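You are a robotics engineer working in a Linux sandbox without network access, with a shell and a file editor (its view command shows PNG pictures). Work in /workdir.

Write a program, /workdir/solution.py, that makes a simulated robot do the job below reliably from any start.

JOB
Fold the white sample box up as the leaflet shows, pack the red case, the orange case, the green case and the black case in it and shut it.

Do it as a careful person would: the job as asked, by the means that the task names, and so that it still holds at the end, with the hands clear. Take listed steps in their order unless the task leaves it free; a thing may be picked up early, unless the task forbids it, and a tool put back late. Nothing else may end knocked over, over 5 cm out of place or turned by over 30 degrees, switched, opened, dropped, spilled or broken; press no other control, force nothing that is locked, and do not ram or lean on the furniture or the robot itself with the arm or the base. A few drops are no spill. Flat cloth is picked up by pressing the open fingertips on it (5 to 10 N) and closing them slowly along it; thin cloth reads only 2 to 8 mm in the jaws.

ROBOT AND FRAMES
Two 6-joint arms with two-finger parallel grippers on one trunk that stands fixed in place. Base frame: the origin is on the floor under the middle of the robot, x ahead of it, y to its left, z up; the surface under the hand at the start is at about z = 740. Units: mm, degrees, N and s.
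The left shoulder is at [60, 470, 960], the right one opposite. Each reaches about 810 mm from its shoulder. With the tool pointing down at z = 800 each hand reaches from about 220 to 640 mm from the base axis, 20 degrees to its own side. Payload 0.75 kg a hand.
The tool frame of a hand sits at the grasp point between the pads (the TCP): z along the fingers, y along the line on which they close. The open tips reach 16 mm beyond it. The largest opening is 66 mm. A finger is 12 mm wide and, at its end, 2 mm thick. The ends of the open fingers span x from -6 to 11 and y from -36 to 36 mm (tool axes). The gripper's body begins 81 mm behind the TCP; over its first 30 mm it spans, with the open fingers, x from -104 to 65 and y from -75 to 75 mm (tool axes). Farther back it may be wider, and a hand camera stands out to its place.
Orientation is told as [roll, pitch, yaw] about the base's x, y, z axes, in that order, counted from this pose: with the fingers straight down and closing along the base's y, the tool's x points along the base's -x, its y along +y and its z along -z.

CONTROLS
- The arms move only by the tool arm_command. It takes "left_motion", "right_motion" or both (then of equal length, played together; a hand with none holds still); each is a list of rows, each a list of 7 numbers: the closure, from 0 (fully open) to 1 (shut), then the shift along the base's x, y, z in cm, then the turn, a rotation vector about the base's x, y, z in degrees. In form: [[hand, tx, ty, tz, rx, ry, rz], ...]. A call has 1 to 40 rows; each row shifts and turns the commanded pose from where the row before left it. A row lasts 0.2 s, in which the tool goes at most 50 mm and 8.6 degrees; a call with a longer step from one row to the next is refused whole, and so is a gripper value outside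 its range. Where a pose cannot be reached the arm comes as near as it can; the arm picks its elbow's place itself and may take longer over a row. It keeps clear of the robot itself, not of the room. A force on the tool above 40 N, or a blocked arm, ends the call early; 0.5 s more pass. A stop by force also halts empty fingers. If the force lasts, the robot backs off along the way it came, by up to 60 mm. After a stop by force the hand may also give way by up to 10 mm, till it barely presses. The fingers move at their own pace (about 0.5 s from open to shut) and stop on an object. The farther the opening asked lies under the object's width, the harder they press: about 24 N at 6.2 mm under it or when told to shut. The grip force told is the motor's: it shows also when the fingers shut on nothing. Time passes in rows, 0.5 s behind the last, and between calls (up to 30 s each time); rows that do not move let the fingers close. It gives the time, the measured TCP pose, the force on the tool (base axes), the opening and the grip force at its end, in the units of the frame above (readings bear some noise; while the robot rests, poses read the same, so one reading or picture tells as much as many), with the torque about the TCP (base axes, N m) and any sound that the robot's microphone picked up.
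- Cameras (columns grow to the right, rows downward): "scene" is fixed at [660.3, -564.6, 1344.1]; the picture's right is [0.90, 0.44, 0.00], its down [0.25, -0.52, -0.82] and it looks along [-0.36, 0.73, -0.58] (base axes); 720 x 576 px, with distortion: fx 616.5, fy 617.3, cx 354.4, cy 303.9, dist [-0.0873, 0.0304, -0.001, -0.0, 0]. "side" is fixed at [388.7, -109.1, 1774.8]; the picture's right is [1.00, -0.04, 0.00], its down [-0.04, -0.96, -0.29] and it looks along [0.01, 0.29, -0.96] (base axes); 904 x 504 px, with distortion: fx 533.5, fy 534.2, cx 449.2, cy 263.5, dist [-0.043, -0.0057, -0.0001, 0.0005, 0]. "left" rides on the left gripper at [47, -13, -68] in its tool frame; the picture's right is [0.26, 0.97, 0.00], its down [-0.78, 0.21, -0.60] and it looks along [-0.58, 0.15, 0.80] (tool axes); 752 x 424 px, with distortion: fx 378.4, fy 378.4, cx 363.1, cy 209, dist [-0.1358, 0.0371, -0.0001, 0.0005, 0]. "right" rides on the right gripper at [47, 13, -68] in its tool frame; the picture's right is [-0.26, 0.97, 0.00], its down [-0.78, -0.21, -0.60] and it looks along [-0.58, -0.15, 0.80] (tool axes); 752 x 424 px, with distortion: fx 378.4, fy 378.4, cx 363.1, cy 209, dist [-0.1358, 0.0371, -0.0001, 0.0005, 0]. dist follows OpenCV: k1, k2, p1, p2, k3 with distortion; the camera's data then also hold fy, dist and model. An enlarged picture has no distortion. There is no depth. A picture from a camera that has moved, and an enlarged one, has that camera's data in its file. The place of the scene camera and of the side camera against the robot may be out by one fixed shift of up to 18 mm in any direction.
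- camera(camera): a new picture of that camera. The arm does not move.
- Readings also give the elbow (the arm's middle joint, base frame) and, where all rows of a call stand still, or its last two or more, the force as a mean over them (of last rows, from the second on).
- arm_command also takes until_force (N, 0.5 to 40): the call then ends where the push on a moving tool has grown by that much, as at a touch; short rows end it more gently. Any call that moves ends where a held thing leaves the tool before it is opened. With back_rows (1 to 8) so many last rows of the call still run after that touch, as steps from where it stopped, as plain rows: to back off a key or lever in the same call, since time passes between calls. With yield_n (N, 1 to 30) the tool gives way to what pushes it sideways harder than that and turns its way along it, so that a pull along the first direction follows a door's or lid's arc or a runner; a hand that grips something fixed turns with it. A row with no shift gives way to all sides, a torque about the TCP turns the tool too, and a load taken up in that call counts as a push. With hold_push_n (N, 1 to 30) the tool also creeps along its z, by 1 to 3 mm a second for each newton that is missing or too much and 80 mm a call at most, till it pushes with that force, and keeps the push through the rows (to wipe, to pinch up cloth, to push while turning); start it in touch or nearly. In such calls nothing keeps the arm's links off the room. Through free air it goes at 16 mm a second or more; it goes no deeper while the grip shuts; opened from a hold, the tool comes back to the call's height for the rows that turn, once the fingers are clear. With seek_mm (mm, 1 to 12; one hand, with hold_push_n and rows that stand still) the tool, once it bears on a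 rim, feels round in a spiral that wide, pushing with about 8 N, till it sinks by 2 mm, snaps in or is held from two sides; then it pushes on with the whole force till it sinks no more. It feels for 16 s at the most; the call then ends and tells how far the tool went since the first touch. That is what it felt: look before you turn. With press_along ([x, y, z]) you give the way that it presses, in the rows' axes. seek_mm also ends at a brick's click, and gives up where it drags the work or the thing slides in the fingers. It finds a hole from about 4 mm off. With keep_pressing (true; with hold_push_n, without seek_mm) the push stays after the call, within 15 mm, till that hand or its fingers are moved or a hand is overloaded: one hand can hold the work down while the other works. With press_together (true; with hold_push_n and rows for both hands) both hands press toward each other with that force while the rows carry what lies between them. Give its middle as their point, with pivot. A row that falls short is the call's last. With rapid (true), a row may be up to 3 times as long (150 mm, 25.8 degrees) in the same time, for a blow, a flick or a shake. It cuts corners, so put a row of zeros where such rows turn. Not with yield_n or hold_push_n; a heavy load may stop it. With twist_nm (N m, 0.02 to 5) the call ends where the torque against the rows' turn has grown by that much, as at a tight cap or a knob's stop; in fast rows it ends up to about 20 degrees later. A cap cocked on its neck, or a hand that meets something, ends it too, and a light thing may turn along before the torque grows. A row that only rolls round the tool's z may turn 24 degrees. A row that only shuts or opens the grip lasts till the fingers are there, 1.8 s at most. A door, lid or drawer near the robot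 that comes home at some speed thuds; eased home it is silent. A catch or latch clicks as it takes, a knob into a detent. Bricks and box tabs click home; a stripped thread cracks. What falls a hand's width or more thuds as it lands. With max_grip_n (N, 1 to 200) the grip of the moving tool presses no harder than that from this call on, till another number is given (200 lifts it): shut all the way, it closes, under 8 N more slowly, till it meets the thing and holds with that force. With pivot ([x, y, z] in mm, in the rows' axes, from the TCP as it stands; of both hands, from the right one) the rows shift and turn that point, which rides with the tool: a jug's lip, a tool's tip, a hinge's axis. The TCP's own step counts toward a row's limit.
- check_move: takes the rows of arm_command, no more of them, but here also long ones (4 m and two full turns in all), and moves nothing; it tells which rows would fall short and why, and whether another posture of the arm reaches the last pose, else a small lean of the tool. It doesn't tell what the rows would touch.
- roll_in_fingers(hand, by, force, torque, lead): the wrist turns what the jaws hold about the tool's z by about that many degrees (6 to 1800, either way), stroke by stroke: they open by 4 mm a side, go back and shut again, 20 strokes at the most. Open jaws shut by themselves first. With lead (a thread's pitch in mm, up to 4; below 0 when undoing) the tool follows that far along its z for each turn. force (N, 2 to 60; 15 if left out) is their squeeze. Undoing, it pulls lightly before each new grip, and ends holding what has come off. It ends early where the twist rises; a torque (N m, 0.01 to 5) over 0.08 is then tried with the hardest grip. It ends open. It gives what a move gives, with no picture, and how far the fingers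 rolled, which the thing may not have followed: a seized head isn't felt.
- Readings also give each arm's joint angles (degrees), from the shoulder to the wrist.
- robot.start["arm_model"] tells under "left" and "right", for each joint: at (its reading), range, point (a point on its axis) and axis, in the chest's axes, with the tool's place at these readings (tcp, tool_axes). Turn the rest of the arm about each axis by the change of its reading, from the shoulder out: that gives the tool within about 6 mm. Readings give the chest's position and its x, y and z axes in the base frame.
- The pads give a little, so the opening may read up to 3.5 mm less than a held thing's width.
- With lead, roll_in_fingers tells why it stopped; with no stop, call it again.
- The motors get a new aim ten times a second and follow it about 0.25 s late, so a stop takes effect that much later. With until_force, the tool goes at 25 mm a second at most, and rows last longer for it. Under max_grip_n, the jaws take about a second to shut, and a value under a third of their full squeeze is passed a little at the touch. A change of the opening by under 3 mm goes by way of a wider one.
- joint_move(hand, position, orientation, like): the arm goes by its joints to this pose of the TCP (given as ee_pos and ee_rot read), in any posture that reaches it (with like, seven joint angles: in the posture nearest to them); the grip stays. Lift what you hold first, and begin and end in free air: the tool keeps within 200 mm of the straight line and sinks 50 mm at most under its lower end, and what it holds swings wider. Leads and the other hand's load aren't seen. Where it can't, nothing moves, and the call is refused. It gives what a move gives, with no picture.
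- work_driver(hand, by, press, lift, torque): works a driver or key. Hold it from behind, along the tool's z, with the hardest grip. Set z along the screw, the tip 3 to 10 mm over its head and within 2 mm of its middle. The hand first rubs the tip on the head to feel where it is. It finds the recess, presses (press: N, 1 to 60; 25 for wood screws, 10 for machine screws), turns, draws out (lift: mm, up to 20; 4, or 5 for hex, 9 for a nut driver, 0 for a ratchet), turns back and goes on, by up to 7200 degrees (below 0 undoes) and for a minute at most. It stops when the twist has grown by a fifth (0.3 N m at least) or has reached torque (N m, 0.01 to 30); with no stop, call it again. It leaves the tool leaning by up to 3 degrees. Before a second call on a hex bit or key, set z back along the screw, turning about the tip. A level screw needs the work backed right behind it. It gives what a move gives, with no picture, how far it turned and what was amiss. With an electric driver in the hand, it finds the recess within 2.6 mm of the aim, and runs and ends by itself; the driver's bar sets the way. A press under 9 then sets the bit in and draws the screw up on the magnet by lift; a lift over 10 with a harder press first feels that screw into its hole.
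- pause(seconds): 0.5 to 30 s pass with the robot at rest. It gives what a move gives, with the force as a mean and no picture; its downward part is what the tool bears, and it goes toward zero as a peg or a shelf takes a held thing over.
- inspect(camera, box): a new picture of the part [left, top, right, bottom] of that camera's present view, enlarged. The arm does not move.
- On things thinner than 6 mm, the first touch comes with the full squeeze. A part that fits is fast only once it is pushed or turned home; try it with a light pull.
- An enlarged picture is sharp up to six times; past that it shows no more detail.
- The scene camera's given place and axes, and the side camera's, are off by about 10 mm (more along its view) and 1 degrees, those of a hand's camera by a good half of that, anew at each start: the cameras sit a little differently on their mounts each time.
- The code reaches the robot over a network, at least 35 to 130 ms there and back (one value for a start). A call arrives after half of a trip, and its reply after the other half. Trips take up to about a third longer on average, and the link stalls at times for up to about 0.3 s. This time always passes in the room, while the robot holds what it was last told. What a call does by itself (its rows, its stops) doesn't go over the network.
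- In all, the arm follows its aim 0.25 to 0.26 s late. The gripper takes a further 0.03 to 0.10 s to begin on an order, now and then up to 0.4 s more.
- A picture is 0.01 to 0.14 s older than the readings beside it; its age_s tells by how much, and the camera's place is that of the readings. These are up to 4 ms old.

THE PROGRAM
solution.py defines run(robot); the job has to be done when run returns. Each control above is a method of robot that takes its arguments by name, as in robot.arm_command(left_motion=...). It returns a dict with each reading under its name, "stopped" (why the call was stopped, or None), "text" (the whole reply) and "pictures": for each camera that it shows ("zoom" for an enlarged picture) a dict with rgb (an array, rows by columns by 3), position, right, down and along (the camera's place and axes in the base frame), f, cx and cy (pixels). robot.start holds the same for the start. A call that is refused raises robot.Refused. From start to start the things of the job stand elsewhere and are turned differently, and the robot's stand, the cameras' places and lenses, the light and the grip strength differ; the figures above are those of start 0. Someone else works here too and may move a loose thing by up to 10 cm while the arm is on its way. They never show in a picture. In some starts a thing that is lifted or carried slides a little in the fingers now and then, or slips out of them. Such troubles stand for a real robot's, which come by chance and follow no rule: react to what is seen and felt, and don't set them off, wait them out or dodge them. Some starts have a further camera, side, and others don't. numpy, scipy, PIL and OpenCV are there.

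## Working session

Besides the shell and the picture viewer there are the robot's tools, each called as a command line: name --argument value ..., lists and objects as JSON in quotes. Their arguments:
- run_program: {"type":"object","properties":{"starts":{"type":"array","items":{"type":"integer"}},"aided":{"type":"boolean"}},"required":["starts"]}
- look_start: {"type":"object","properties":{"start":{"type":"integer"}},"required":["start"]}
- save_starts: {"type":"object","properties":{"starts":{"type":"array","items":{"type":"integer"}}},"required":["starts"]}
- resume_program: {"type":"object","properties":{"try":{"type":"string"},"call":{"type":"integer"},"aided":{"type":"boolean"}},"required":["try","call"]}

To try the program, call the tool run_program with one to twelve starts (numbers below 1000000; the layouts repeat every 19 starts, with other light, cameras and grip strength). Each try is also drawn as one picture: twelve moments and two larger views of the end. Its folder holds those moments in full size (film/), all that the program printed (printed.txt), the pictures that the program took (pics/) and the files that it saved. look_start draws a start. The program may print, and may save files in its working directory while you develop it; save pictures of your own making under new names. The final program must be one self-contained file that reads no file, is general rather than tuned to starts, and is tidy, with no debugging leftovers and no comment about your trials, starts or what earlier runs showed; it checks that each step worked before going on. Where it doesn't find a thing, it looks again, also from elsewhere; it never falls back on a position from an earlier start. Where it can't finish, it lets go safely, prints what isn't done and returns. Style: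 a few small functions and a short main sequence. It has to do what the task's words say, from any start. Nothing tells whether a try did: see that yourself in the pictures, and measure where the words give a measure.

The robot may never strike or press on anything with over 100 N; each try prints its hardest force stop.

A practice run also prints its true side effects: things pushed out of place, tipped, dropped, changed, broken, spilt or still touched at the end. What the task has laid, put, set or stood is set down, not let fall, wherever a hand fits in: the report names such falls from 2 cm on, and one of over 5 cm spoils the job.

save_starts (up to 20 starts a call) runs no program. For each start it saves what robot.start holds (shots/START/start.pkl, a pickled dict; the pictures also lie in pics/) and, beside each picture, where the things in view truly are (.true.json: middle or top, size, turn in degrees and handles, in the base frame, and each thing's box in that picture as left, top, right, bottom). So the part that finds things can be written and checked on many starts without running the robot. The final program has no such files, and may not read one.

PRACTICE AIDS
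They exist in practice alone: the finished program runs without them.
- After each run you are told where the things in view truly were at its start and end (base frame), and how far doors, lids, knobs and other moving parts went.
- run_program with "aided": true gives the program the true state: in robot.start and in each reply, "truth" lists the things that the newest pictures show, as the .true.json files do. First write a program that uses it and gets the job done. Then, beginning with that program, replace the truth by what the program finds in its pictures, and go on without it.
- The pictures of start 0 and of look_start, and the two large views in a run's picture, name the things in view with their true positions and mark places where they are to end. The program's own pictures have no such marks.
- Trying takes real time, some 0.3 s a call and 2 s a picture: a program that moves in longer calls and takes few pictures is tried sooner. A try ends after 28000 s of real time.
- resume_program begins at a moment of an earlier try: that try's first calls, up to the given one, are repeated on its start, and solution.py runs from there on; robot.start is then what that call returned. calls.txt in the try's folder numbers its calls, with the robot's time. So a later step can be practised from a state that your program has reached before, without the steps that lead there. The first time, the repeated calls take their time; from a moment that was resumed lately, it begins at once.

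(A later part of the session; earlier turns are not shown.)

```bash
cd /workdir && cat src/f_steps.py
```

```text
# ---------------------------------------------------------------- the tray
FINGER_PLACES = np.array([(-138, 0), (138, 0), (0, -168)])      # where a finger comes down beside the blank
FOLDS = {  # length of the flap, angle at which it should stay, angle to which it is bent for that
    'side': (42.8, 78, 146), 'rim': (47.1, 12, 146), 'wing': (34.6, 85, 160), 'flap': (35.5, 91, 168)}


def outlooks(world):
    """Pictures of the table: from the fixed cameras with the arms out of the way, then from the hands."""
    for arm in world.arms.values():
        arm.park()
    yield from map(world.view, world.misses)
    for arm in world.arms.values():
        for x, y in ((420, 200), (420, 0), (560, 100)):
            world.aim(arm, np.array([x, y * arm.sign, TABLE]), 380)
            yield world.view(arm.side)
        arm.park()


def find_blank(world):
    first = [View(name, world.robot.start['pictures'][name]) for name in world.misses]
    for view in itertools.chain(first, outlooks(world)):
        for y in (150, -150):
            world.place(430, y, 0)
            if world.look(view, shift=260, spin=180):
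                return
    raise Failed('the flat box was not found')


def outline(points):
    return cv2.convexHull(np.array(points, 'f4')[:, :2].copy())


def depth_in(hull, point):
    return cv2.pointPolygonTest(hull, (float(point[0]), float(point[1])), True)


def crowding(world, shape, pose, fingers):
    """How far the cases would be in the way of the box, or of fingers beside it, if it stood at this pose."""
    cases = [apply(np.linalg.inv(pose), case[:3, 3]) for case in world.cases.values()]
    return sum(max(depth_in(shape, case) + 42, 65 - np.linalg.norm(case[:2] - fingers, axis=1).min(), 0) for case in cases)


def footprint(world):
    return outline(apply(np.linalg.inv(world.box()), world.corners()))


def choose_station(world, arm):
    """A pose for folding, near the blank's own: well within the arm's reach, off the robot and clear of the cases."""
    def cost(pose):
        across, along, _ = apply(np.linalg.inv(box), pose[:3, 3])
        return max(across * np.sign(box[0, 0]), .3 * abs(across)) + .2 * abs(along) + 3 * max(380 - pose[0, 3], 0) + \
            1.5 * crowding(world, shape, pose, FINGER_PLACES) + 1.5 * max(np.linalg.norm((pose[:3, 3] - arm.shoulder)[:2]) - 415, 0)

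    box, shape = world.box(), footprint(world)
    return min((frame(box[:3, :3], spot) for spot in level_grid((400, 230 * arm.sign), 110, box[2, 3], 10).reshape(-1, 3)), key=cost)


def survey(world):
    """Find the box and the cases, and choose the hand that folds and a clear place for that."""
    find_blank(world)
    arm = min(world.arms.values(), key=lambda arm: np.linalg.norm(world.state[:3] - arm.shoulder))
    world.other(arm).park()
    world.calibrate(arm)
    arm.park()
    for view in map(world.view, world.misses):
        world.look(view, shift=27, spin=6)
        note_cases(world, view)
    world.table = outline([*world.corners(), *(case[:3, 3] for case in world.cases.values())])
    world.station = choose_station(world, arm)
    log('station', world.station[:2, 3], {c: p[:2, 3] for c, p in world.cases.items()})  #D
    return arm


def attempt(move, arm, *details):
    """Make a move on the box; if the arm is stopped, let go and rise."""
    try:
        return move(arm, *details)
    except Failed as failure:
        log('FAIL', failure)  #D
        arm.retreat()


def handiest(arm, poses_for):
    """The stance that suits the wrist better for the fingertip poses of a move."""
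    def merit(stance):
        poses = poses_for(stance)
        return min(5, *map(arm.slack, poses)) - .01 * abs(arm.joints_for(poses[0])[5])

    return max((1, -1), key=merit)


def rolling(place, stance):
    """Poses that a hand passes through in a stroke."""
    return [jaws(place, stance, INNER, -22, 0, roll, 40)[0] for roll in (0, 30, 40, 45, 50)]


def drag(arm, start, end):
    """Slide the empty box over the table with the fingertips pressed on its bottom."""
    def at(point, z, push=0., pull=0.):
        pose, width, force = jaws(frame(turn(Z * heading(start - arm.shoulder)), point), 1, MIDDLE, 0, z, 0, 30, push)
        return pose, width, force + pull * unit(end - start)

    perform(arm, [(0, [at(start, 70)]), (100, [at(start, 9)]), (50, [at(start, 1), at(start, HALF, 13)]),
                  (80, [at(start + (end - start) * share, HALF, 13, 5) for share in (.1, 1)] + [at(end, HALF, 13)]),
                  (100, [at(end, 4), at(end, 70)])])


def slide(arm, start, end, walls):
    """Pinch one of these side walls and slide the box to another pose."""
    grips = [hand_pose((np.sign(PANELS[wall][1][0]) * 88, 5, 22), (0, -sin(tilt), -cos(tilt)), X * stance)
             for tilt in (0, 10, -10, 20, -20, 30, -30) for wall in walls for stance in (1, -1)]
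    stages = [advance(start, gap(start, end) * share) for share in (0, .5, 1)]
    grip = max(grips, key=lambda grip: min(6, *(arm.slack(pose @ grip) for pose in stages)) -
               .1 * max(np.ptp([arm.joints_for(pose @ grip)[5] for pose in stages]) - 150, 0))
    arm.swing(shifted(start @ grip, Z * 45), 32)
    arm.follow([start @ grip])
    arm.follow([start @ grip], 0)
    arm.follow([pose @ grip for pose in stages[1:]], speed=110, free=False)
    arm.follow([arm.tip], 26, free=False)
    arm.follow([shifted(arm.tip, Z * 60)], free=False)


def bring(world, arm, goal, spin=12, near=28):
    """Bring the box to a pose unless it is near it. While it is flat, it is only shifted."""
    for slack in (1, 1.3, 1.6):
        box, walls = world.box(), [wall for wall in ('side+', 'side-') if world.angle(wall) > 65]
        end = frame((goal if walls else box)[:3, :3], np.r_[goal[:2, 3], box[2, 3]])
        if np.linalg.norm(gap(box, end)[:2]) < near * slack and abs(gap(box, end)[5]) < spin * slack:
            return
        log('bring', gap(box, end))  #D
        if walls:
            attempt(slide, arm, box, end, walls)
        else:
            attempt(drag, arm, box[:3, 3], end[:3, 3])
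        world.place(*end[:2, 3], heading(end[:, 0]))
        world.doubt(4, *walls)
        world.track(arm)


def flat_hinge(box, name):
    return hinge(panel_frames(box, np.zeros(len(NAMES) - 1)), name)


def stroke_slack(arm, box, name):
    return max(min(map(arm.slack, rolling(flat_hinge(box, name), stance))) for stance in (1, -1))


def bring_for(world, arm, name):
    """Bring the box to its station, turned just so far that the wrist can roll for a stroke on this flap."""
    def cost(pose):
        return abs(gap(world.station, pose)[5]) + 16 * pose[0, 1] + 20 * max(5 - stroke_slack(arm, pose, name), 0)

    goal = min((world.station @ frame(turn(Z * spin)) for spin in range(-40, 41, 4)), key=cost)
    bring(world, arm, goal, 16 if stroke_slack(arm, world.box(), name) > 0 else 4)


def angles_of(name, most=108):
    return [{name: angle} for angle in range(-6, most, 3)]


def fold(world, arm, name):
    """Work a flap over, stroke by stroke, until it stays up."""
    length, wanted, peak = FOLDS[name.strip('+-')]
    for count in range(12):
        rest = world.angle(name) + .86 * world.angle('inner') * (name == 'rim')
        if rest > wanted * (1 - .03 * max(count - 5, 0)):
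            return
        bring_for(world, arm, name)
        place = hinge(world.frames(), name)
        stance = handiest(arm, functools.partial(rolling, place))
        log('fold', name, '%.0f' % rest, stance)  #D
        if rest > 58 and peak > 146:
            attempt(sweep, arm, place, stance, length, rest, peak, 10)
        else:
            attempt(stroke, arm, place, stance, length, rest, 146, 10 * (name[:4] == 'side'), (0, -1.5, -3, 0, -4.5, 1.5)[count % 6])
        world.doubt(6, *(child for child in NAMES if PANELS[child][0] == name and 'ear' in child))
        world.track(arm, angles_of(name))
    raise Failed(f'the {name} fold does not stay up')


def fold_ear(world, arm, name):
    for _ in range(4):
        bring(world, arm, world.station, 16)
        path_for = functools.partial(ear_path, world.box(), name, world.angle(name))
        log('ear', name)  #D
        attempt(perform, arm, path_for(handiest(arm, lambda stance: [stage[0][0] for _, stage in path_for(stance)])))
        world.doubt(6, PANELS[name][0])
        world.track(arm, angles_of(name), 36, 25)
        if world.angle(name) > 55:
            return
    raise Failed(f'the {name} does not stay in')


FRONT_MOVES = {  # path, hand, and the ways to make it, the best first
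    'roll': (roll_path, 'right', [(lean,) for lean in range(15, 41, 5)]),
    'lift': (lift_path, 'right', [(bearing, 0, 15) for bearing in (20, 35, 50)]),
    'pin': (pin_path, 'left', [(0, 30), (20, 30), (0, 20), (20, 20)]),
    'hold': (hold_path, 'left', [(lean, 55, 110) for lean in (10, 0)])}


def front_way(world, box, move):
    """How easy the best way of making a move on the front wall is, its stance and its details."""
    path, side, ways = FRONT_MOVES[move]
    arm, rated = world.arms[side], []
    for (rank, way), stance in itertools.product(enumerate(ways), (1, -1)):
        poses = [point[0] for point in path(flat_hinge(box, 'front'), stance, *way)]
        inward = poses[-1][:3, 0] @ box[:3, 0] * arm.sign < 0
        rated.append((min(arm.ease(poses[1:3] + poses[-1:2:-4]), 4) - .1 * rank - 1.5 * (not inward), stance, *way))
    return max(rated)


def front_station(world):
    """A pose near the box's own, clear of the cases, at which one hand reaches the front wall and the other the bottom."""
    def cost(pose):
        move = gap(box, pose)
        return .15 * np.linalg.norm(move[:2]) + .2 * abs(move[5]) + .15 * pose[1, 3] + \
            sum(crowding(world, shape, advance(box, move * share), FINGER_PLACES[2:]) for share in (.35, .7, 1))

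    box, shape = world.box(), footprint(world)
    poses = [frame(turn(Z * yaw), spot) for yaw in (15, 25, 35, 45) for spot in level_grid((400, 140, 0), 100, box[2, 3], 20).reshape(-1, 3)
             if spot[0] > 330 and np.linalg.norm(spot - world.arms['right'].shoulder) < 790]
    for pose in sorted(poses, key=cost):
        if all(front_way(world, pose, move)[0] > 2 for move in FRONT_MOVES):
            return pose
    raise Failed('there is no place where both hands reach the box')


def front_path(world, move, way, *more):
    return FRONT_MOVES[move][0](flat_hinge(world.box(), 'front'), *way[1:3], *(more or way[3:]))


def pin(arm, world):
    """Hold the box's bottom down."""
    path = front_path(world, 'pin', front_way(world, world.box(), 'pin'))
    perform(arm, [(0, path[:1]), (100, path[1:2]), (50, path[2:])])
    where(world, arm, 'pin')  #D
    return True


def look_at_front(world, arm):
    """Find the angles of the front wall from where a hand stands."""
    world.loosen(3, 1.5)
    world.doubt(5, 'side+', 'side-', 'front ear+', 'front ear-')
    world.look(world.view(arm.side), SPRUNG, widest=20)
    CHEAT(world)  #D


def lift(arm, world):
    way, angles = front_way(world, world.box(), 'lift'), (world.angle('front'), world.angle('rim') + world.angle('inner'))
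    log('lift', way, angles)  #D
    perform(arm, [(0, front_path(world, 'lift', way, *angles)[:1])])
    world.loosen(3, 1.5)
    world.look(world.view(arm.side), widest=20)
    path = front_path(world, 'lift', way, *angles)
    perform(arm, [(100, path[1:2])])
    arm.settle(path[1][0], 2, 2)
    PLAY(arm, 45, path[2:], 'pl', (2, 4, 8))  #D
    arm.robot.pause(seconds=8)
    perform(arm, [(100, [(shifted(path[1][0], Z * 25), 0, 0 * Z), path[0]])])
    SNAP(arm, 'pl end')  #D
    world.expect('front', 52, 8)
    return True


def roll(arm, world, spare=0., upto=None):
    way = front_way(world, world.box(), 'roll')
    log('roll', way, spare, upto)  #D
    perform(arm, [(0, front_path(world, 'roll', way)[:1])])
    look_at_front(world, arm)
    path = front_path(world, 'roll', way, spare)[:upto]
    perform(arm, [(100, path[1:2])])
    arm.settle(path[1][0], 2, 1)
    PLAY(arm, 35, path[2:], 'pr', (3, 5, 6, 7, 8, 9, 10))  #D
    arm.robot.pause(seconds=3)
    arm.follow([arm.tip], max(34, arm.grip), free=False)
    arm.retreat()
    return True


def hold_front(arm, world):
    """Hold the box down with the front wall upright."""
    way = front_way(world, world.box(), 'hold')
    path = front_path(world, 'hold', way, world.angle('front'), sum(map(world.angle, ('front', 'rim', 'inner'))))
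    log('hold', way)  #D
    perform(arm, [(0, path[:1]), (80, path[1:2])])
    arm.settle(path[1][0], 2, 1)
    PLAY(arm, 45, path[2:], 'ph', (2,))  #D
    for name in ('front', 'front ear+', 'front ear-'):
        world.expect(name, 90, 5)
    return True


def calibrate_both(world):
    for arm in world.arms.values():
        if arm not in world.calibrated:
            world.other(arm).park()
            world.calibrate(arm)


SPRUNG = [{'front': front, 'rim': rim, 'inner': inner}
          for rim, inner in ((15, 0), (38, 0), (62, 0), (70, 40)) for front in range(0, 96, 3)] + [{'front': 90, 'rim': 90, 'inner': 90}]


def locked(world):
    return world.angle('front') > 82 and world.angle('rim') + world.angle('inner') > 160


def lock_front(world):
    """Raise the front wall and roll the inner wall down over the ears until its tabs hold."""
    left, right = world.arms.values()
    world.station = front_station(world)
    log('station', world.station[:2, 3], heading(world.station[:, 0]))  #D
    for count in range(4):
        bring(world, left, world.station, 7, 14)
        calibrate_both(world)
        right.park()
        held = MODE(count) and world.angle('front') > 42 and world.angle('rim') > 35  #D
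        if attempt(hold_front if held else pin, left, world):
            if held or world.angle('front') > 42 or attempt(lift, right, world):
                attempt(roll, right, world, 6 * held, UPTO(count))
            left.follow([left.tip], left.width + 10, free=False)
            left.retreat()
        right.park()
        for name, angle in (('side+', 84), ('side-', 84), ('front ear+', 80), ('front ear-', 80)):
            world.expect(name, angle, 7)
        world.track(left, SPRUNG)
        SNAP(left, 'pz')  #D
        if locked(world):
            log('LOCKED')  #D
            return
    raise Failed('the front wall does not lock')


def fold_tray(world, arm):
    for name in sorted(('side+', 'side-'), key=lambda name: -min(stroke_slack(arm, world.station, name), 5)):
        fold(world, arm, name)
    for name in ('front ear+', 'back ear+', 'back ear-', 'front ear-'):
        fold_ear(world, arm, name)
    fold(world, arm, 'rim')
    lock_front(world)
```

```bash
cd /workdir && cat src/d_see.py
```

```text
# ---------------------------------------------------------------- seeing
SURE = .55                                  # share of the box's edges that a picture must confirm


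def camera_pose(picture):
    return frame(np.array([picture['right'], picture['down'], picture['along']]).T, picture['position'])


def project(picture, camera, points):
    p = (np.asarray(points) - camera[:3, 3]) @ camera[:3, :3]
    depth = np.maximum(p[..., 2], 1e-3)
    x, y = p[..., 0] / depth, p[..., 1] / depth
    k1, k2, p1, p2, k3 = picture.get('dist', np.zeros(5))
    r = np.minimum(x * x + y * y, 3)
    scale = 1 + r * (k1 + r * (k2 + r * k3))
    u = x * scale + 2 * p1 * x * y + p2 * (r + 2 * x * x)
    v = y * scale + 2 * p2 * x * y + p1 * (r + 2 * y * y)
    return np.stack([picture['f'] * u + picture['cx'], picture.get('fy', picture['f']) * v + picture['cy']], -1)


def sample(image, pixels):
    pixels = np.clip(pixels, -9, 9999).astype('f4')
    return cv2.remap(image, pixels[..., 0], pixels[..., 1], cv2.INTER_LINEAR, borderMode=cv2.BORDER_REPLICATE)


def disc(size):
    return cv2.getStructuringElement(cv2.MORPH_ELLIPSE, (size, size))


class View:
    """A picture prepared for finding the card's edges."""

    def __init__(self, name, picture):
        self.name, self.picture = name, picture
        rgb = picture['rgb'].astype('f4')
        blue = cv2.GaussianBlur(rgb[..., 2], (0, 0), .8)
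        top = np.percentile(blue, 97)
        self.white = blue / top
        self.bright = cv2.GaussianBlur(rgb.max(2), (0, 0), .8) / top
        dark = cv2.morphologyEx((self.bright < .36).astype('u1'), cv2.MORPH_OPEN, disc(13))
        self.robot = cv2.dilate(dark, disc(9))

    def normals(self, camera, points, along, outward):
        """Pixels of edge points, the edges' normals there, and pixels moved along them per mm in x, y, z."""
        pixels = project(self.picture, camera, points)
        slopes = np.stack([project(self.picture, camera, points + e * .1) - pixels for e in np.eye(3)], 2) * 10
        tangent = unit(np.einsum('nij,nj->ni', slopes, along))
        normal = np.c_[tangent[:, 1], -tangent[:, 0]]
        normal *= np.sign(np.einsum('ni,nij,nj->n', normal, slopes, outward))[:, None]
        return pixels, normal, np.einsum('ni,nij->nj', normal, slopes)

    def inside(self, pixels):
        return ((pixels > 3) & (pixels < np.array(self.white.shape[::-1]) - 4)).all(-1)

    def clear(self, pixels):
        """Which pixels lie in the picture and off the robot."""
        rows = pixels if pixels.ndim == 3 else np.r_[pixels, [[0, 0]]][None]
        return self.inside(pixels) & (sample(self.robot, rows) == 0).ravel()[:pixels[..., 0].size].reshape(pixels.shape[:-1])

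    def steps(self, pixels, normal, reach, fingers=False):
        """Distance along each normal to the likeliest step from light to dark, and its height (0 for none)."""
        span = np.arange(-np.ceil(reach.max()) - 2, np.ceil(reach.max()) + 2.1, .5)
        line = pixels[:, None] + normal[:, None] * span[:, None]
        value = sample(np.minimum(self.bright, .6) if fingers else self.white, line)
        drop, span, rows = value[:, :-4] - value[:, 4:], span[2:-2], np.arange(len(pixels))
        drop = drop * (self.inside(line) if fingers else self.clear(line))[:, 2:-2]
        nearness = np.where(abs(span) <= reach[:, None], 1 - .5 * (span / reach[:, None]) ** 2, 0)
        best = np.clip(np.argmax((np.minimum(drop, .22) + .05 * drop) * nearness, 1), 2, len(span) - 3)
        for _ in range(3):
            uphill = np.sign(drop[rows, best + 1] - drop[rows, best - 1]).astype(int)
            best = np.clip(best + uphill * (drop[rows, best + uphill] > drop[rows, best]), 2, len(span) - 3)
        a, b, c = (drop[rows, best + k] for k in (-1, 0, 1))
        offset = span[best] + .25 * np.clip((a - c) / (a - 2 * b + c - 1e-9), -2, 2)
        return offset, b * ((b > .07) & (a > 0) & (c > 0) & (abs(offset) < reach + 1))


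def level_grid(centre, reach, height, step):
    """Points on a level plane round a centre; rows run along x and columns along y."""
    span = np.arange(-reach, reach + step / 2, step)
    return np.stack(np.meshgrid(centre[0] + span, centre[1] + span, [height], indexing='ij'), -1)[:, :, 0]


def slot(name):
    """Where a crease's angle sits in the state."""
    return 5 + NAMES.index(name)


def carried(owners, creases):
    """Which of these panels turn with any of the creases."""
    return CARRIED_BY[owners][:, [NAMES.index(name) - 1 for name in creases]].any(1)


class World:
    """Joint estimate of the box's pose, its crease angles and the errors of arms and cameras."""
    POSE, ANGLES = slice(0, 6), slice(6, 20)
    ERRORS = {'left': slice(20, 37), 'right': slice(37, 54), 'scene': slice(54, 60), 'side': slice(60, 66)}

    def __init__(self, robot):
        self.robot = robot
        self.state = np.zeros(66)
        fixed = [12, 12, 20, 1, 1, 1]
        self.cov = np.diag(np.r_[np.zeros(20), ARM_SIGMA, ARM_SIGMA, fixed, fixed] ** 2)
        self.arms = {side: Arm(robot, side, self.state[self.ERRORS[side]]) for side in ('left', 'right')}
        self.misses = {name: 0 for name in ('scene', 'side') if name in robot.start['pictures']}
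        self.calibrated, self.cases, self.table, self.station = [], {}, None, None

    def other(self, arm):
        return self.arms['right' if arm.side == 'left' else 'left']

    def box(self, state=None):
        s = self.state if state is None else state
        return frame(turn(Z * s[5]), s[:3])

    def frames(self, state=None):
        s = self.state if state is None else state
        return panel_frames(self.box(s), s[self.ANGLES])

    def corners(self):
        return np.concatenate([apply(pose, np.c_[outline, np.zeros(len(outline))])
                               for pose, (*_, outline) in zip(self.frames(), PANELS.values())])

    def angle(self, name):
        return self.state[slot(name)]

    def expect(self, name, angle, sigma):
        k = slot(name)
        self.state[k], self.cov[k], self.cov[:, k] = angle, 0, 0
        self.cov[k, k] = sigma ** 2

    def doubt(self, sigma, *names):
        for name in names:
            self.expect(name, self.angle(name), sigma)

    def loosen(self, shift, spin):
        """Allow for the box having slid on the table."""
        self.cov[[0, 1, 5], [0, 1, 5]] += np.array([shift, shift, spin]) ** 2
        k = 6 + np.flatnonzero(CARRIED_BY[1:] @ (abs(self.state[self.ANGLES]) > 3))
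        self.cov[k, k] += 1.2 ** 2

    def place(self, x, y, yaw):
        self.state[self.POSE] = x, y, TABLE + HALF, 0, 0, yaw

    def view(self, name, points=None, margin=0.):
        """A new picture; from a fixed camera, an enlarged one of the place round these points."""
        if name in self.arms:
            k = np.arange(66)[self.ERRORS[name]][:11]
            self.cov[k, k] += np.r_[.03, .03, .03, .08, .08, .08, 0, 0, .3, .3, .3] ** 2
        elif points is not None:
            whole = self.robot.start['pictures'][name]
            size = np.array(whole['rgb'].shape[1::-1])
            around = np.concatenate([points + margin * way for way in (X, -X, Y, -Y)])
            pixels = np.clip(project(whole, self.camera(name, whole), around), 0, size)
            half = size * np.clip(np.ptp(pixels, axis=0) / size / 2, .09, .5).max()
            middle = np.clip((pixels.min(0) + pixels.max(0)) / 2, half, size - half)
            part = [int(round(v)) for v in np.r_[middle - half, middle + half]]
            return View(name, self.robot.inspect(camera=name, box=part)['pictures']['zoom'])
        return View(name, self.robot.camera(camera=name)['pictures'][name])

    def camera(self, name, picture, state=None):
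        errors = (self.state if state is None else state)[self.ERRORS[name]]
        if name not in self.arms:
            return camera_pose(picture) @ frame(turn(errors[3:]), errors[:3])
        arm = self.arms[name]
        q = solve_joints(arm.shoulder, camera_pose(picture) @ np.linalg.inv(arm.mount))
        return arm.true_tool(q, errors) @ arm.true_mount(errors)

    def pixels(self, view, points):
        return project(view.picture, self.camera(view.name, view.picture), points)

    def pose_slopes(self, pose_of, part):
        """How a pose shifts and turns with each number of one part of the state."""
        pose, slopes = pose_of(self.state), np.zeros((6, 66))
        for k in range(66)[part]:
            slopes[:, k] = gap(pose, pose_of(self.state + .05 * (np.arange(66) == k))) / .05
        return slopes

    @staticmethod
    def rigid_rows(slope, points, centre):
        return np.c_[slope, np.radians(np.cross(points - centre, slope))]

    def card_rows(self, view, state, camera, slopes):
        """Pixels and normals of the visible card edges, and how they move with the state."""
        frames = self.frames(state)
        owners, points, along, outward = box_edges(frames, camera)
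        pixels, normal, slope = view.normals(camera, points, along, outward)
        rows = -self.rigid_rows(slope, points, camera[:3, 3]) @ slopes
        rows[:, self.POSE] = self.rigid_rows(slope, points, state[:3])
        for k, panel in enumerate(NAMES[1:]):
            point, axis = crease(panel)
            moment = np.radians(np.cross(points - apply(frames[k + 1], point), slope))
            rows[:, 6 + k] = moment @ frames[k + 1][:3, :3] @ axis * CARRIED_BY[owners, k]
        keep = view.clear(pixels)
        return pixels[keep], normal[keep], rows[keep], owners[keep]

    def finger_rows(self, view, state, mount, slopes):
        points, along, inward = finger_edges(self.arms[view.name].width)
        pixels, normal, slope = view.normals(mount, points, along, inward)
        rows, keep = -self.rigid_rows(slope, points, mount[:3, 3]) @ slopes, view.inside(pixels)
        return pixels[keep], normal[keep], rows[keep], np.zeros(keep.sum(), int)

    def fit(self, view, state, widest, skip=(), fingers=False):
        """Pull the estimate onto the edges in a picture; gives state, covariance, and hit and panel per edge point."""
        def camera(s):
            return self.arms[view.name].true_mount(s[part]) if fingers else self.camera(view.name, view.picture, s)

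        part = self.ERRORS[view.name]
        slopes = self.pose_slopes(camera, part)
        for limit in [r for r in (45, 45, 30, 30, 20, 20, 14, 10, 7, 5, 3, 3) if r <= widest]:
            edges = (self.finger_rows if fingers else self.card_rows)(view, state, camera(state), slopes)
            pixels, normal, rows, owners = (values[~carried(edges[3], skip)] for values in edges)
            if len(pixels) < 12:
                return self.state.copy(), self.cov, np.zeros(0, bool), np.zeros(0, int)
            reach = np.minimum(3 + 2.5 * np.sqrt(np.einsum('ij,ij->i', rows @ self.cov, rows)), limit)
            offset, height = view.steps(pixels, normal, reach, fingers)
            target, miss = offset + rows @ (state - self.state), offset * .5
            for _ in range(4):
                weight = (height > 0) / (1 + (miss / (reach / 4)) ** 2) / (1 + reach / 3) ** 2
                cov = np.linalg.solve(np.eye(66) + self.cov @ ((rows.T * weight) @ rows), self.cov)
                change = cov @ (rows.T @ (weight * target))
                miss = target - rows @ change
            state = self.state + change
        return state, (cov + cov.T) / 2, (height > 0) & (abs(miss) < 1.3), owners

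    def search(self, view, shift, spin, skip):
        """The few poses of the box, this near to the present one, whose edges best match the picture."""
        camera, step = self.camera(view.name, view.picture), 3 if shift < 60 else 5
        owners, points, _, outward = box_edges(self.frames(), camera)
        chosen, eye, count = np.flatnonzero(~carried(owners, skip))[::step - 1], camera[:3, 3], int(shift / step)
        grid = level_grid(self.state, shift + 350, TABLE + 3, step)
        pixels = self.pixels(view, grid)
        white = np.where(view.clear(pixels), sample(view.white, pixels), np.float32('nan'))
        windows, found = np.lib.stride_tricks.sliding_window_view(white, (2 * count + 1,) * 2), []
        for yaw in np.arange(-spin, spin + 1, 2.5):
            sides = []
            for probe in (-step - .5, step + .5):
                rays = apply(about(self.state[:3], Z * yaw), points[chosen] + outward[chosen] * probe) - eye
                cells = (eye + rays * (TABLE + 3 - eye[2]) / rays[:, 2:] - grid[0, 0])[:, :2] / step - count
                sides.append(windows[tuple(np.clip(cells.round(), 0, len(windows) - 1).astype(int).T)])
            score = np.nansum(np.clip(sides[0] - sides[1], 0, .25) - .08, 0)
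            found.append((score.max(), yaw, *(np.array(divmod(score.argmax(), len(score))) - count) * step))
        peaks = sorted(f for k, f in enumerate(found) if f == max(found[max(k - 2, 0):k + 3]))[-3:]
        return [self.state + np.r_[x, y, 0, 0, 0, yaw, np.zeros(60)]
                for score, yaw, x, y in peaks if score >= min(peaks[-1][0], .7 * peaks[-1][0])]

    def likeliest(self, view, state, guesses):
        """The two guesses at some crease angles whose edges show best in the picture."""
        camera, scores = self.camera(view.name, view.picture, state), []
        for guess in guesses:
            owners, *edges = box_edges(self.frames(self.guessed(state, guess)), camera)
            pixels, normal, _ = view.normals(camera, *edges)
            keep = carried(owners, guess) & view.clear(pixels)
            heights = view.steps(pixels[keep], normal[keep], np.full(keep.sum(), 2.5))[1] if keep.any() else 0
            scores.append(np.sum(np.minimum(heights, .25) - .06))
        peaks = [k for k in np.argsort(scores) if scores[k] == max(scores[max(k - 2, 0):k + 3])]
        return [guesses[k] for k in peaks[-2:]]

    @staticmethod
    def guessed(state, guess):
        out = state.copy()
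        out[[slot(name) for name in guess]] = list(guess.values())
        return out

    def look(self, view, guesses=({},), shift=0, spin=0, widest=14):
        """Update the estimate from a picture, seeking the box this far round its place and trying guesses at some
        crease angles. Tells whether its edges were found."""
        before, fits, loose = (self.state.copy(), self.cov.copy()), [], guesses[0]
        if shift:
            self.loosen(shift / 2, spin / 2)
        starts = self.search(view, shift, spin, loose) if shift else [before[0]]
        if loose:
            poses = [self.fit(view, start, widest, loose) for start in starts]
            starts = [max(poses, key=lambda fit: fit[2].sum() - .5 * len(fit[2]))[0]]
        for guess in self.likeliest(view, starts[0], guesses) if loose else guesses:
            for panel, angle in guess.items():
                self.expect(panel, angle, 5)
            for start in starts:
                state, cov, hits, owners = self.fit(view, self.guessed(start, guess), widest)
                own = hits[carried(owners, loose)] if loose else hits
                share = min(hits.sum() / max(len(hits), 40 + shift), own.sum() / max(len(own), 24) + .15)
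                fits.append((hits.sum() - .5 * len(hits) + 30 * (share > SURE), share, state, cov))
        _, share, state, cov = max(fits, key=lambda fit: fit[0])
        DEBUG(self, view, state, share)  #D
        self.state[:], self.cov = (state, cov) if share > SURE else before
        return share > SURE

    def aim(self, arm, point, distance=250., spin=0., lean=(0, 0)):
        """Point a hand's camera at a point, leaning the hand outward as far as its reach needs."""
        outward, poses = turn(Z * heading(point - arm.shoulder)), []
        for far in np.arange(0, 1.5, .25):
            pose = hand_pose(Z * 0, outward @ [lean[0] + far * .7, lean[1], -1], outward @ turn(Z * spin / (1 + far)) @ Y)
            poses.append(arm.viewing(pose, point, distance + 60 * far))
        arm.swing(max(poses, key=lambda pose: min(arm.slack(pose), 2)), OPEN)

    def calibrate(self, arm):
        """Learn where a hand and its camera truly are by looking at the box from several sides."""
        views, good = [(270, 0, (0, 0)), (220, 50, (.1, .5)), (220, -50, (.1, -.5)), (200, 0, (-.2, 0)), (200, 90, (.6, 0))], 0
        for distance, spin, lean in views:
            self.aim(arm, apply(self.box(), (0, -10, 0)), distance, spin, lean)
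            view = self.view(arm.side)
            if not good:
                state, cov, hits, _ = self.fit(view, self.state.copy(), 45, fingers=True)
                if hits.sum() > .45 * max(len(hits), 30):
                    self.state[:], self.cov = state, cov
            good += good and self.look(view, widest=45) or self.look(view, shift=57, spin=12, widest=45) or \
                self.look(view, shift=140, spin=30, widest=45)
        log('calibrated', good, arm.errors)  #D
        if good < 3:
            raise Failed(f'the {arm.side} camera did not find the box')
        self.calibrated.append(arm)

    def track(self, arm, guesses=({},), shift=27, spin=12):
        """Find the box anew after touching it: with a fixed camera if one sees it, and then with the hand's."""
        middle = np.r_[np.mean([PANELS[name][1] for name in guesses[0]] or [(0, 0)], 0) * .8, 15]
        for patience, turned in ((2, 0), (9, 40), (9, -40)):
            for name in sorted(self.misses, key=self.misses.get):
                if self.misses[name] < patience:
                    if self.look(self.view(name, self.corners(), shift), guesses, shift, spin):
                        self.misses[name] = 0
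                        self.look(self.view(arm.side), widest=20)
                        return
                    self.misses[name] += 1
            self.aim(arm, apply(self.box(), middle), 225 + shift, turned)
            if self.look(self.view(arm.side), guesses, shift, spin, 20):
                return
            shift, spin = 130, 45
        raise Failed('the box was lost from sight')


# ---------------------------------------------------------------- the table and the cases
CASE, LABEL = (46., 17.), (34., 22.)        # a case's width and height, and its label's sides
COLOURS = {'red': (.67, .28, .23), 'orange': (.93, .57, .25), 'green': (.34, .62, .45), 'black': (.25, .22, .21)}
WORKSPACE = np.array([450., 0., TABLE])


def tint(paint):
    """Hue and brightness of a paint, given as a share of the label's white."""
    return np.r_[(paint - paint.mean()) / (np.linalg.norm(paint - paint.mean()) + .1), paint.max()]


def cases_in(world, view, centre=WORKSPACE, reach=560, top=TABLE + CASE[1]):
    """The cases in a picture, found by their white labels: colour -> pose on the table."""
    grid, found = level_grid(centre, reach, top, 1.), []
    pixels = world.pixels(view, grid)
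    rgb = sample(view.picture['rgb'], pixels).astype('f4') * view.inside(pixels)[..., None]
    pale = cv2.morphologyEx(rgb.min(2), cv2.MORPH_CLOSE, disc(3))
    for level in np.linspace(.4, .85, 10) * pale.max():
        for outline in cv2.findContours((pale > level).astype('u1'), cv2.RETR_LIST, cv2.CHAIN_APPROX_SIMPLE)[0]:
            (column, row), sides, angle = cv2.minAreaRect(outline)
            misfit = np.hypot(max(sides) - LABEL[0], min(sides) - LABEL[1])
            if misfit > 7 or cv2.contourArea(cv2.convexHull(outline)) < .82 * np.prod(sides):
                continue
            pose = frame(turn(Z * (90 * (sides[0] > sides[1]) - angle)), grid[0, 0] * [1, 1, 0] + [row, column, TABLE])
            ring, label = (apply(pose, [(x, y * s, 0) for x in np.linspace(-14, 14, 8) for s in (-1, 1)]) for y in (17, 8))
            ring, label = (sample(rgb, (points - grid[0, 0])[None, :, 1::-1])[0] for points in (ring, label))
            white = np.percentile(label, 70, axis=0) + 1
            paint = np.median(ring, 0) / white
            misfit += 25 * (ring / white).std(0).mean() + 20 * max(paint.min() - .45, 0)
            if misfit < 8 and paint.min() < .65:
                found.append((misfit, pose, paint))
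    found.sort(key=lambda case: case[0])
    found = [case for k, case in enumerate(found) if all(np.linalg.norm((case[1] - other[1])[:3, 3]) > 30 for other in found[:k])]
    PAINTS(found)  #D
    unlike = np.array([[np.linalg.norm(tint(paint) - tint(np.array(usual))) for *_, paint in found] for usual in COLOURS.values()])
    return {list(COLOURS)[i]: found[k][1] for i, k in zip(*linear_sum_assignment(np.minimum(unlike, .3))) if unlike[i, k] < .3}
```

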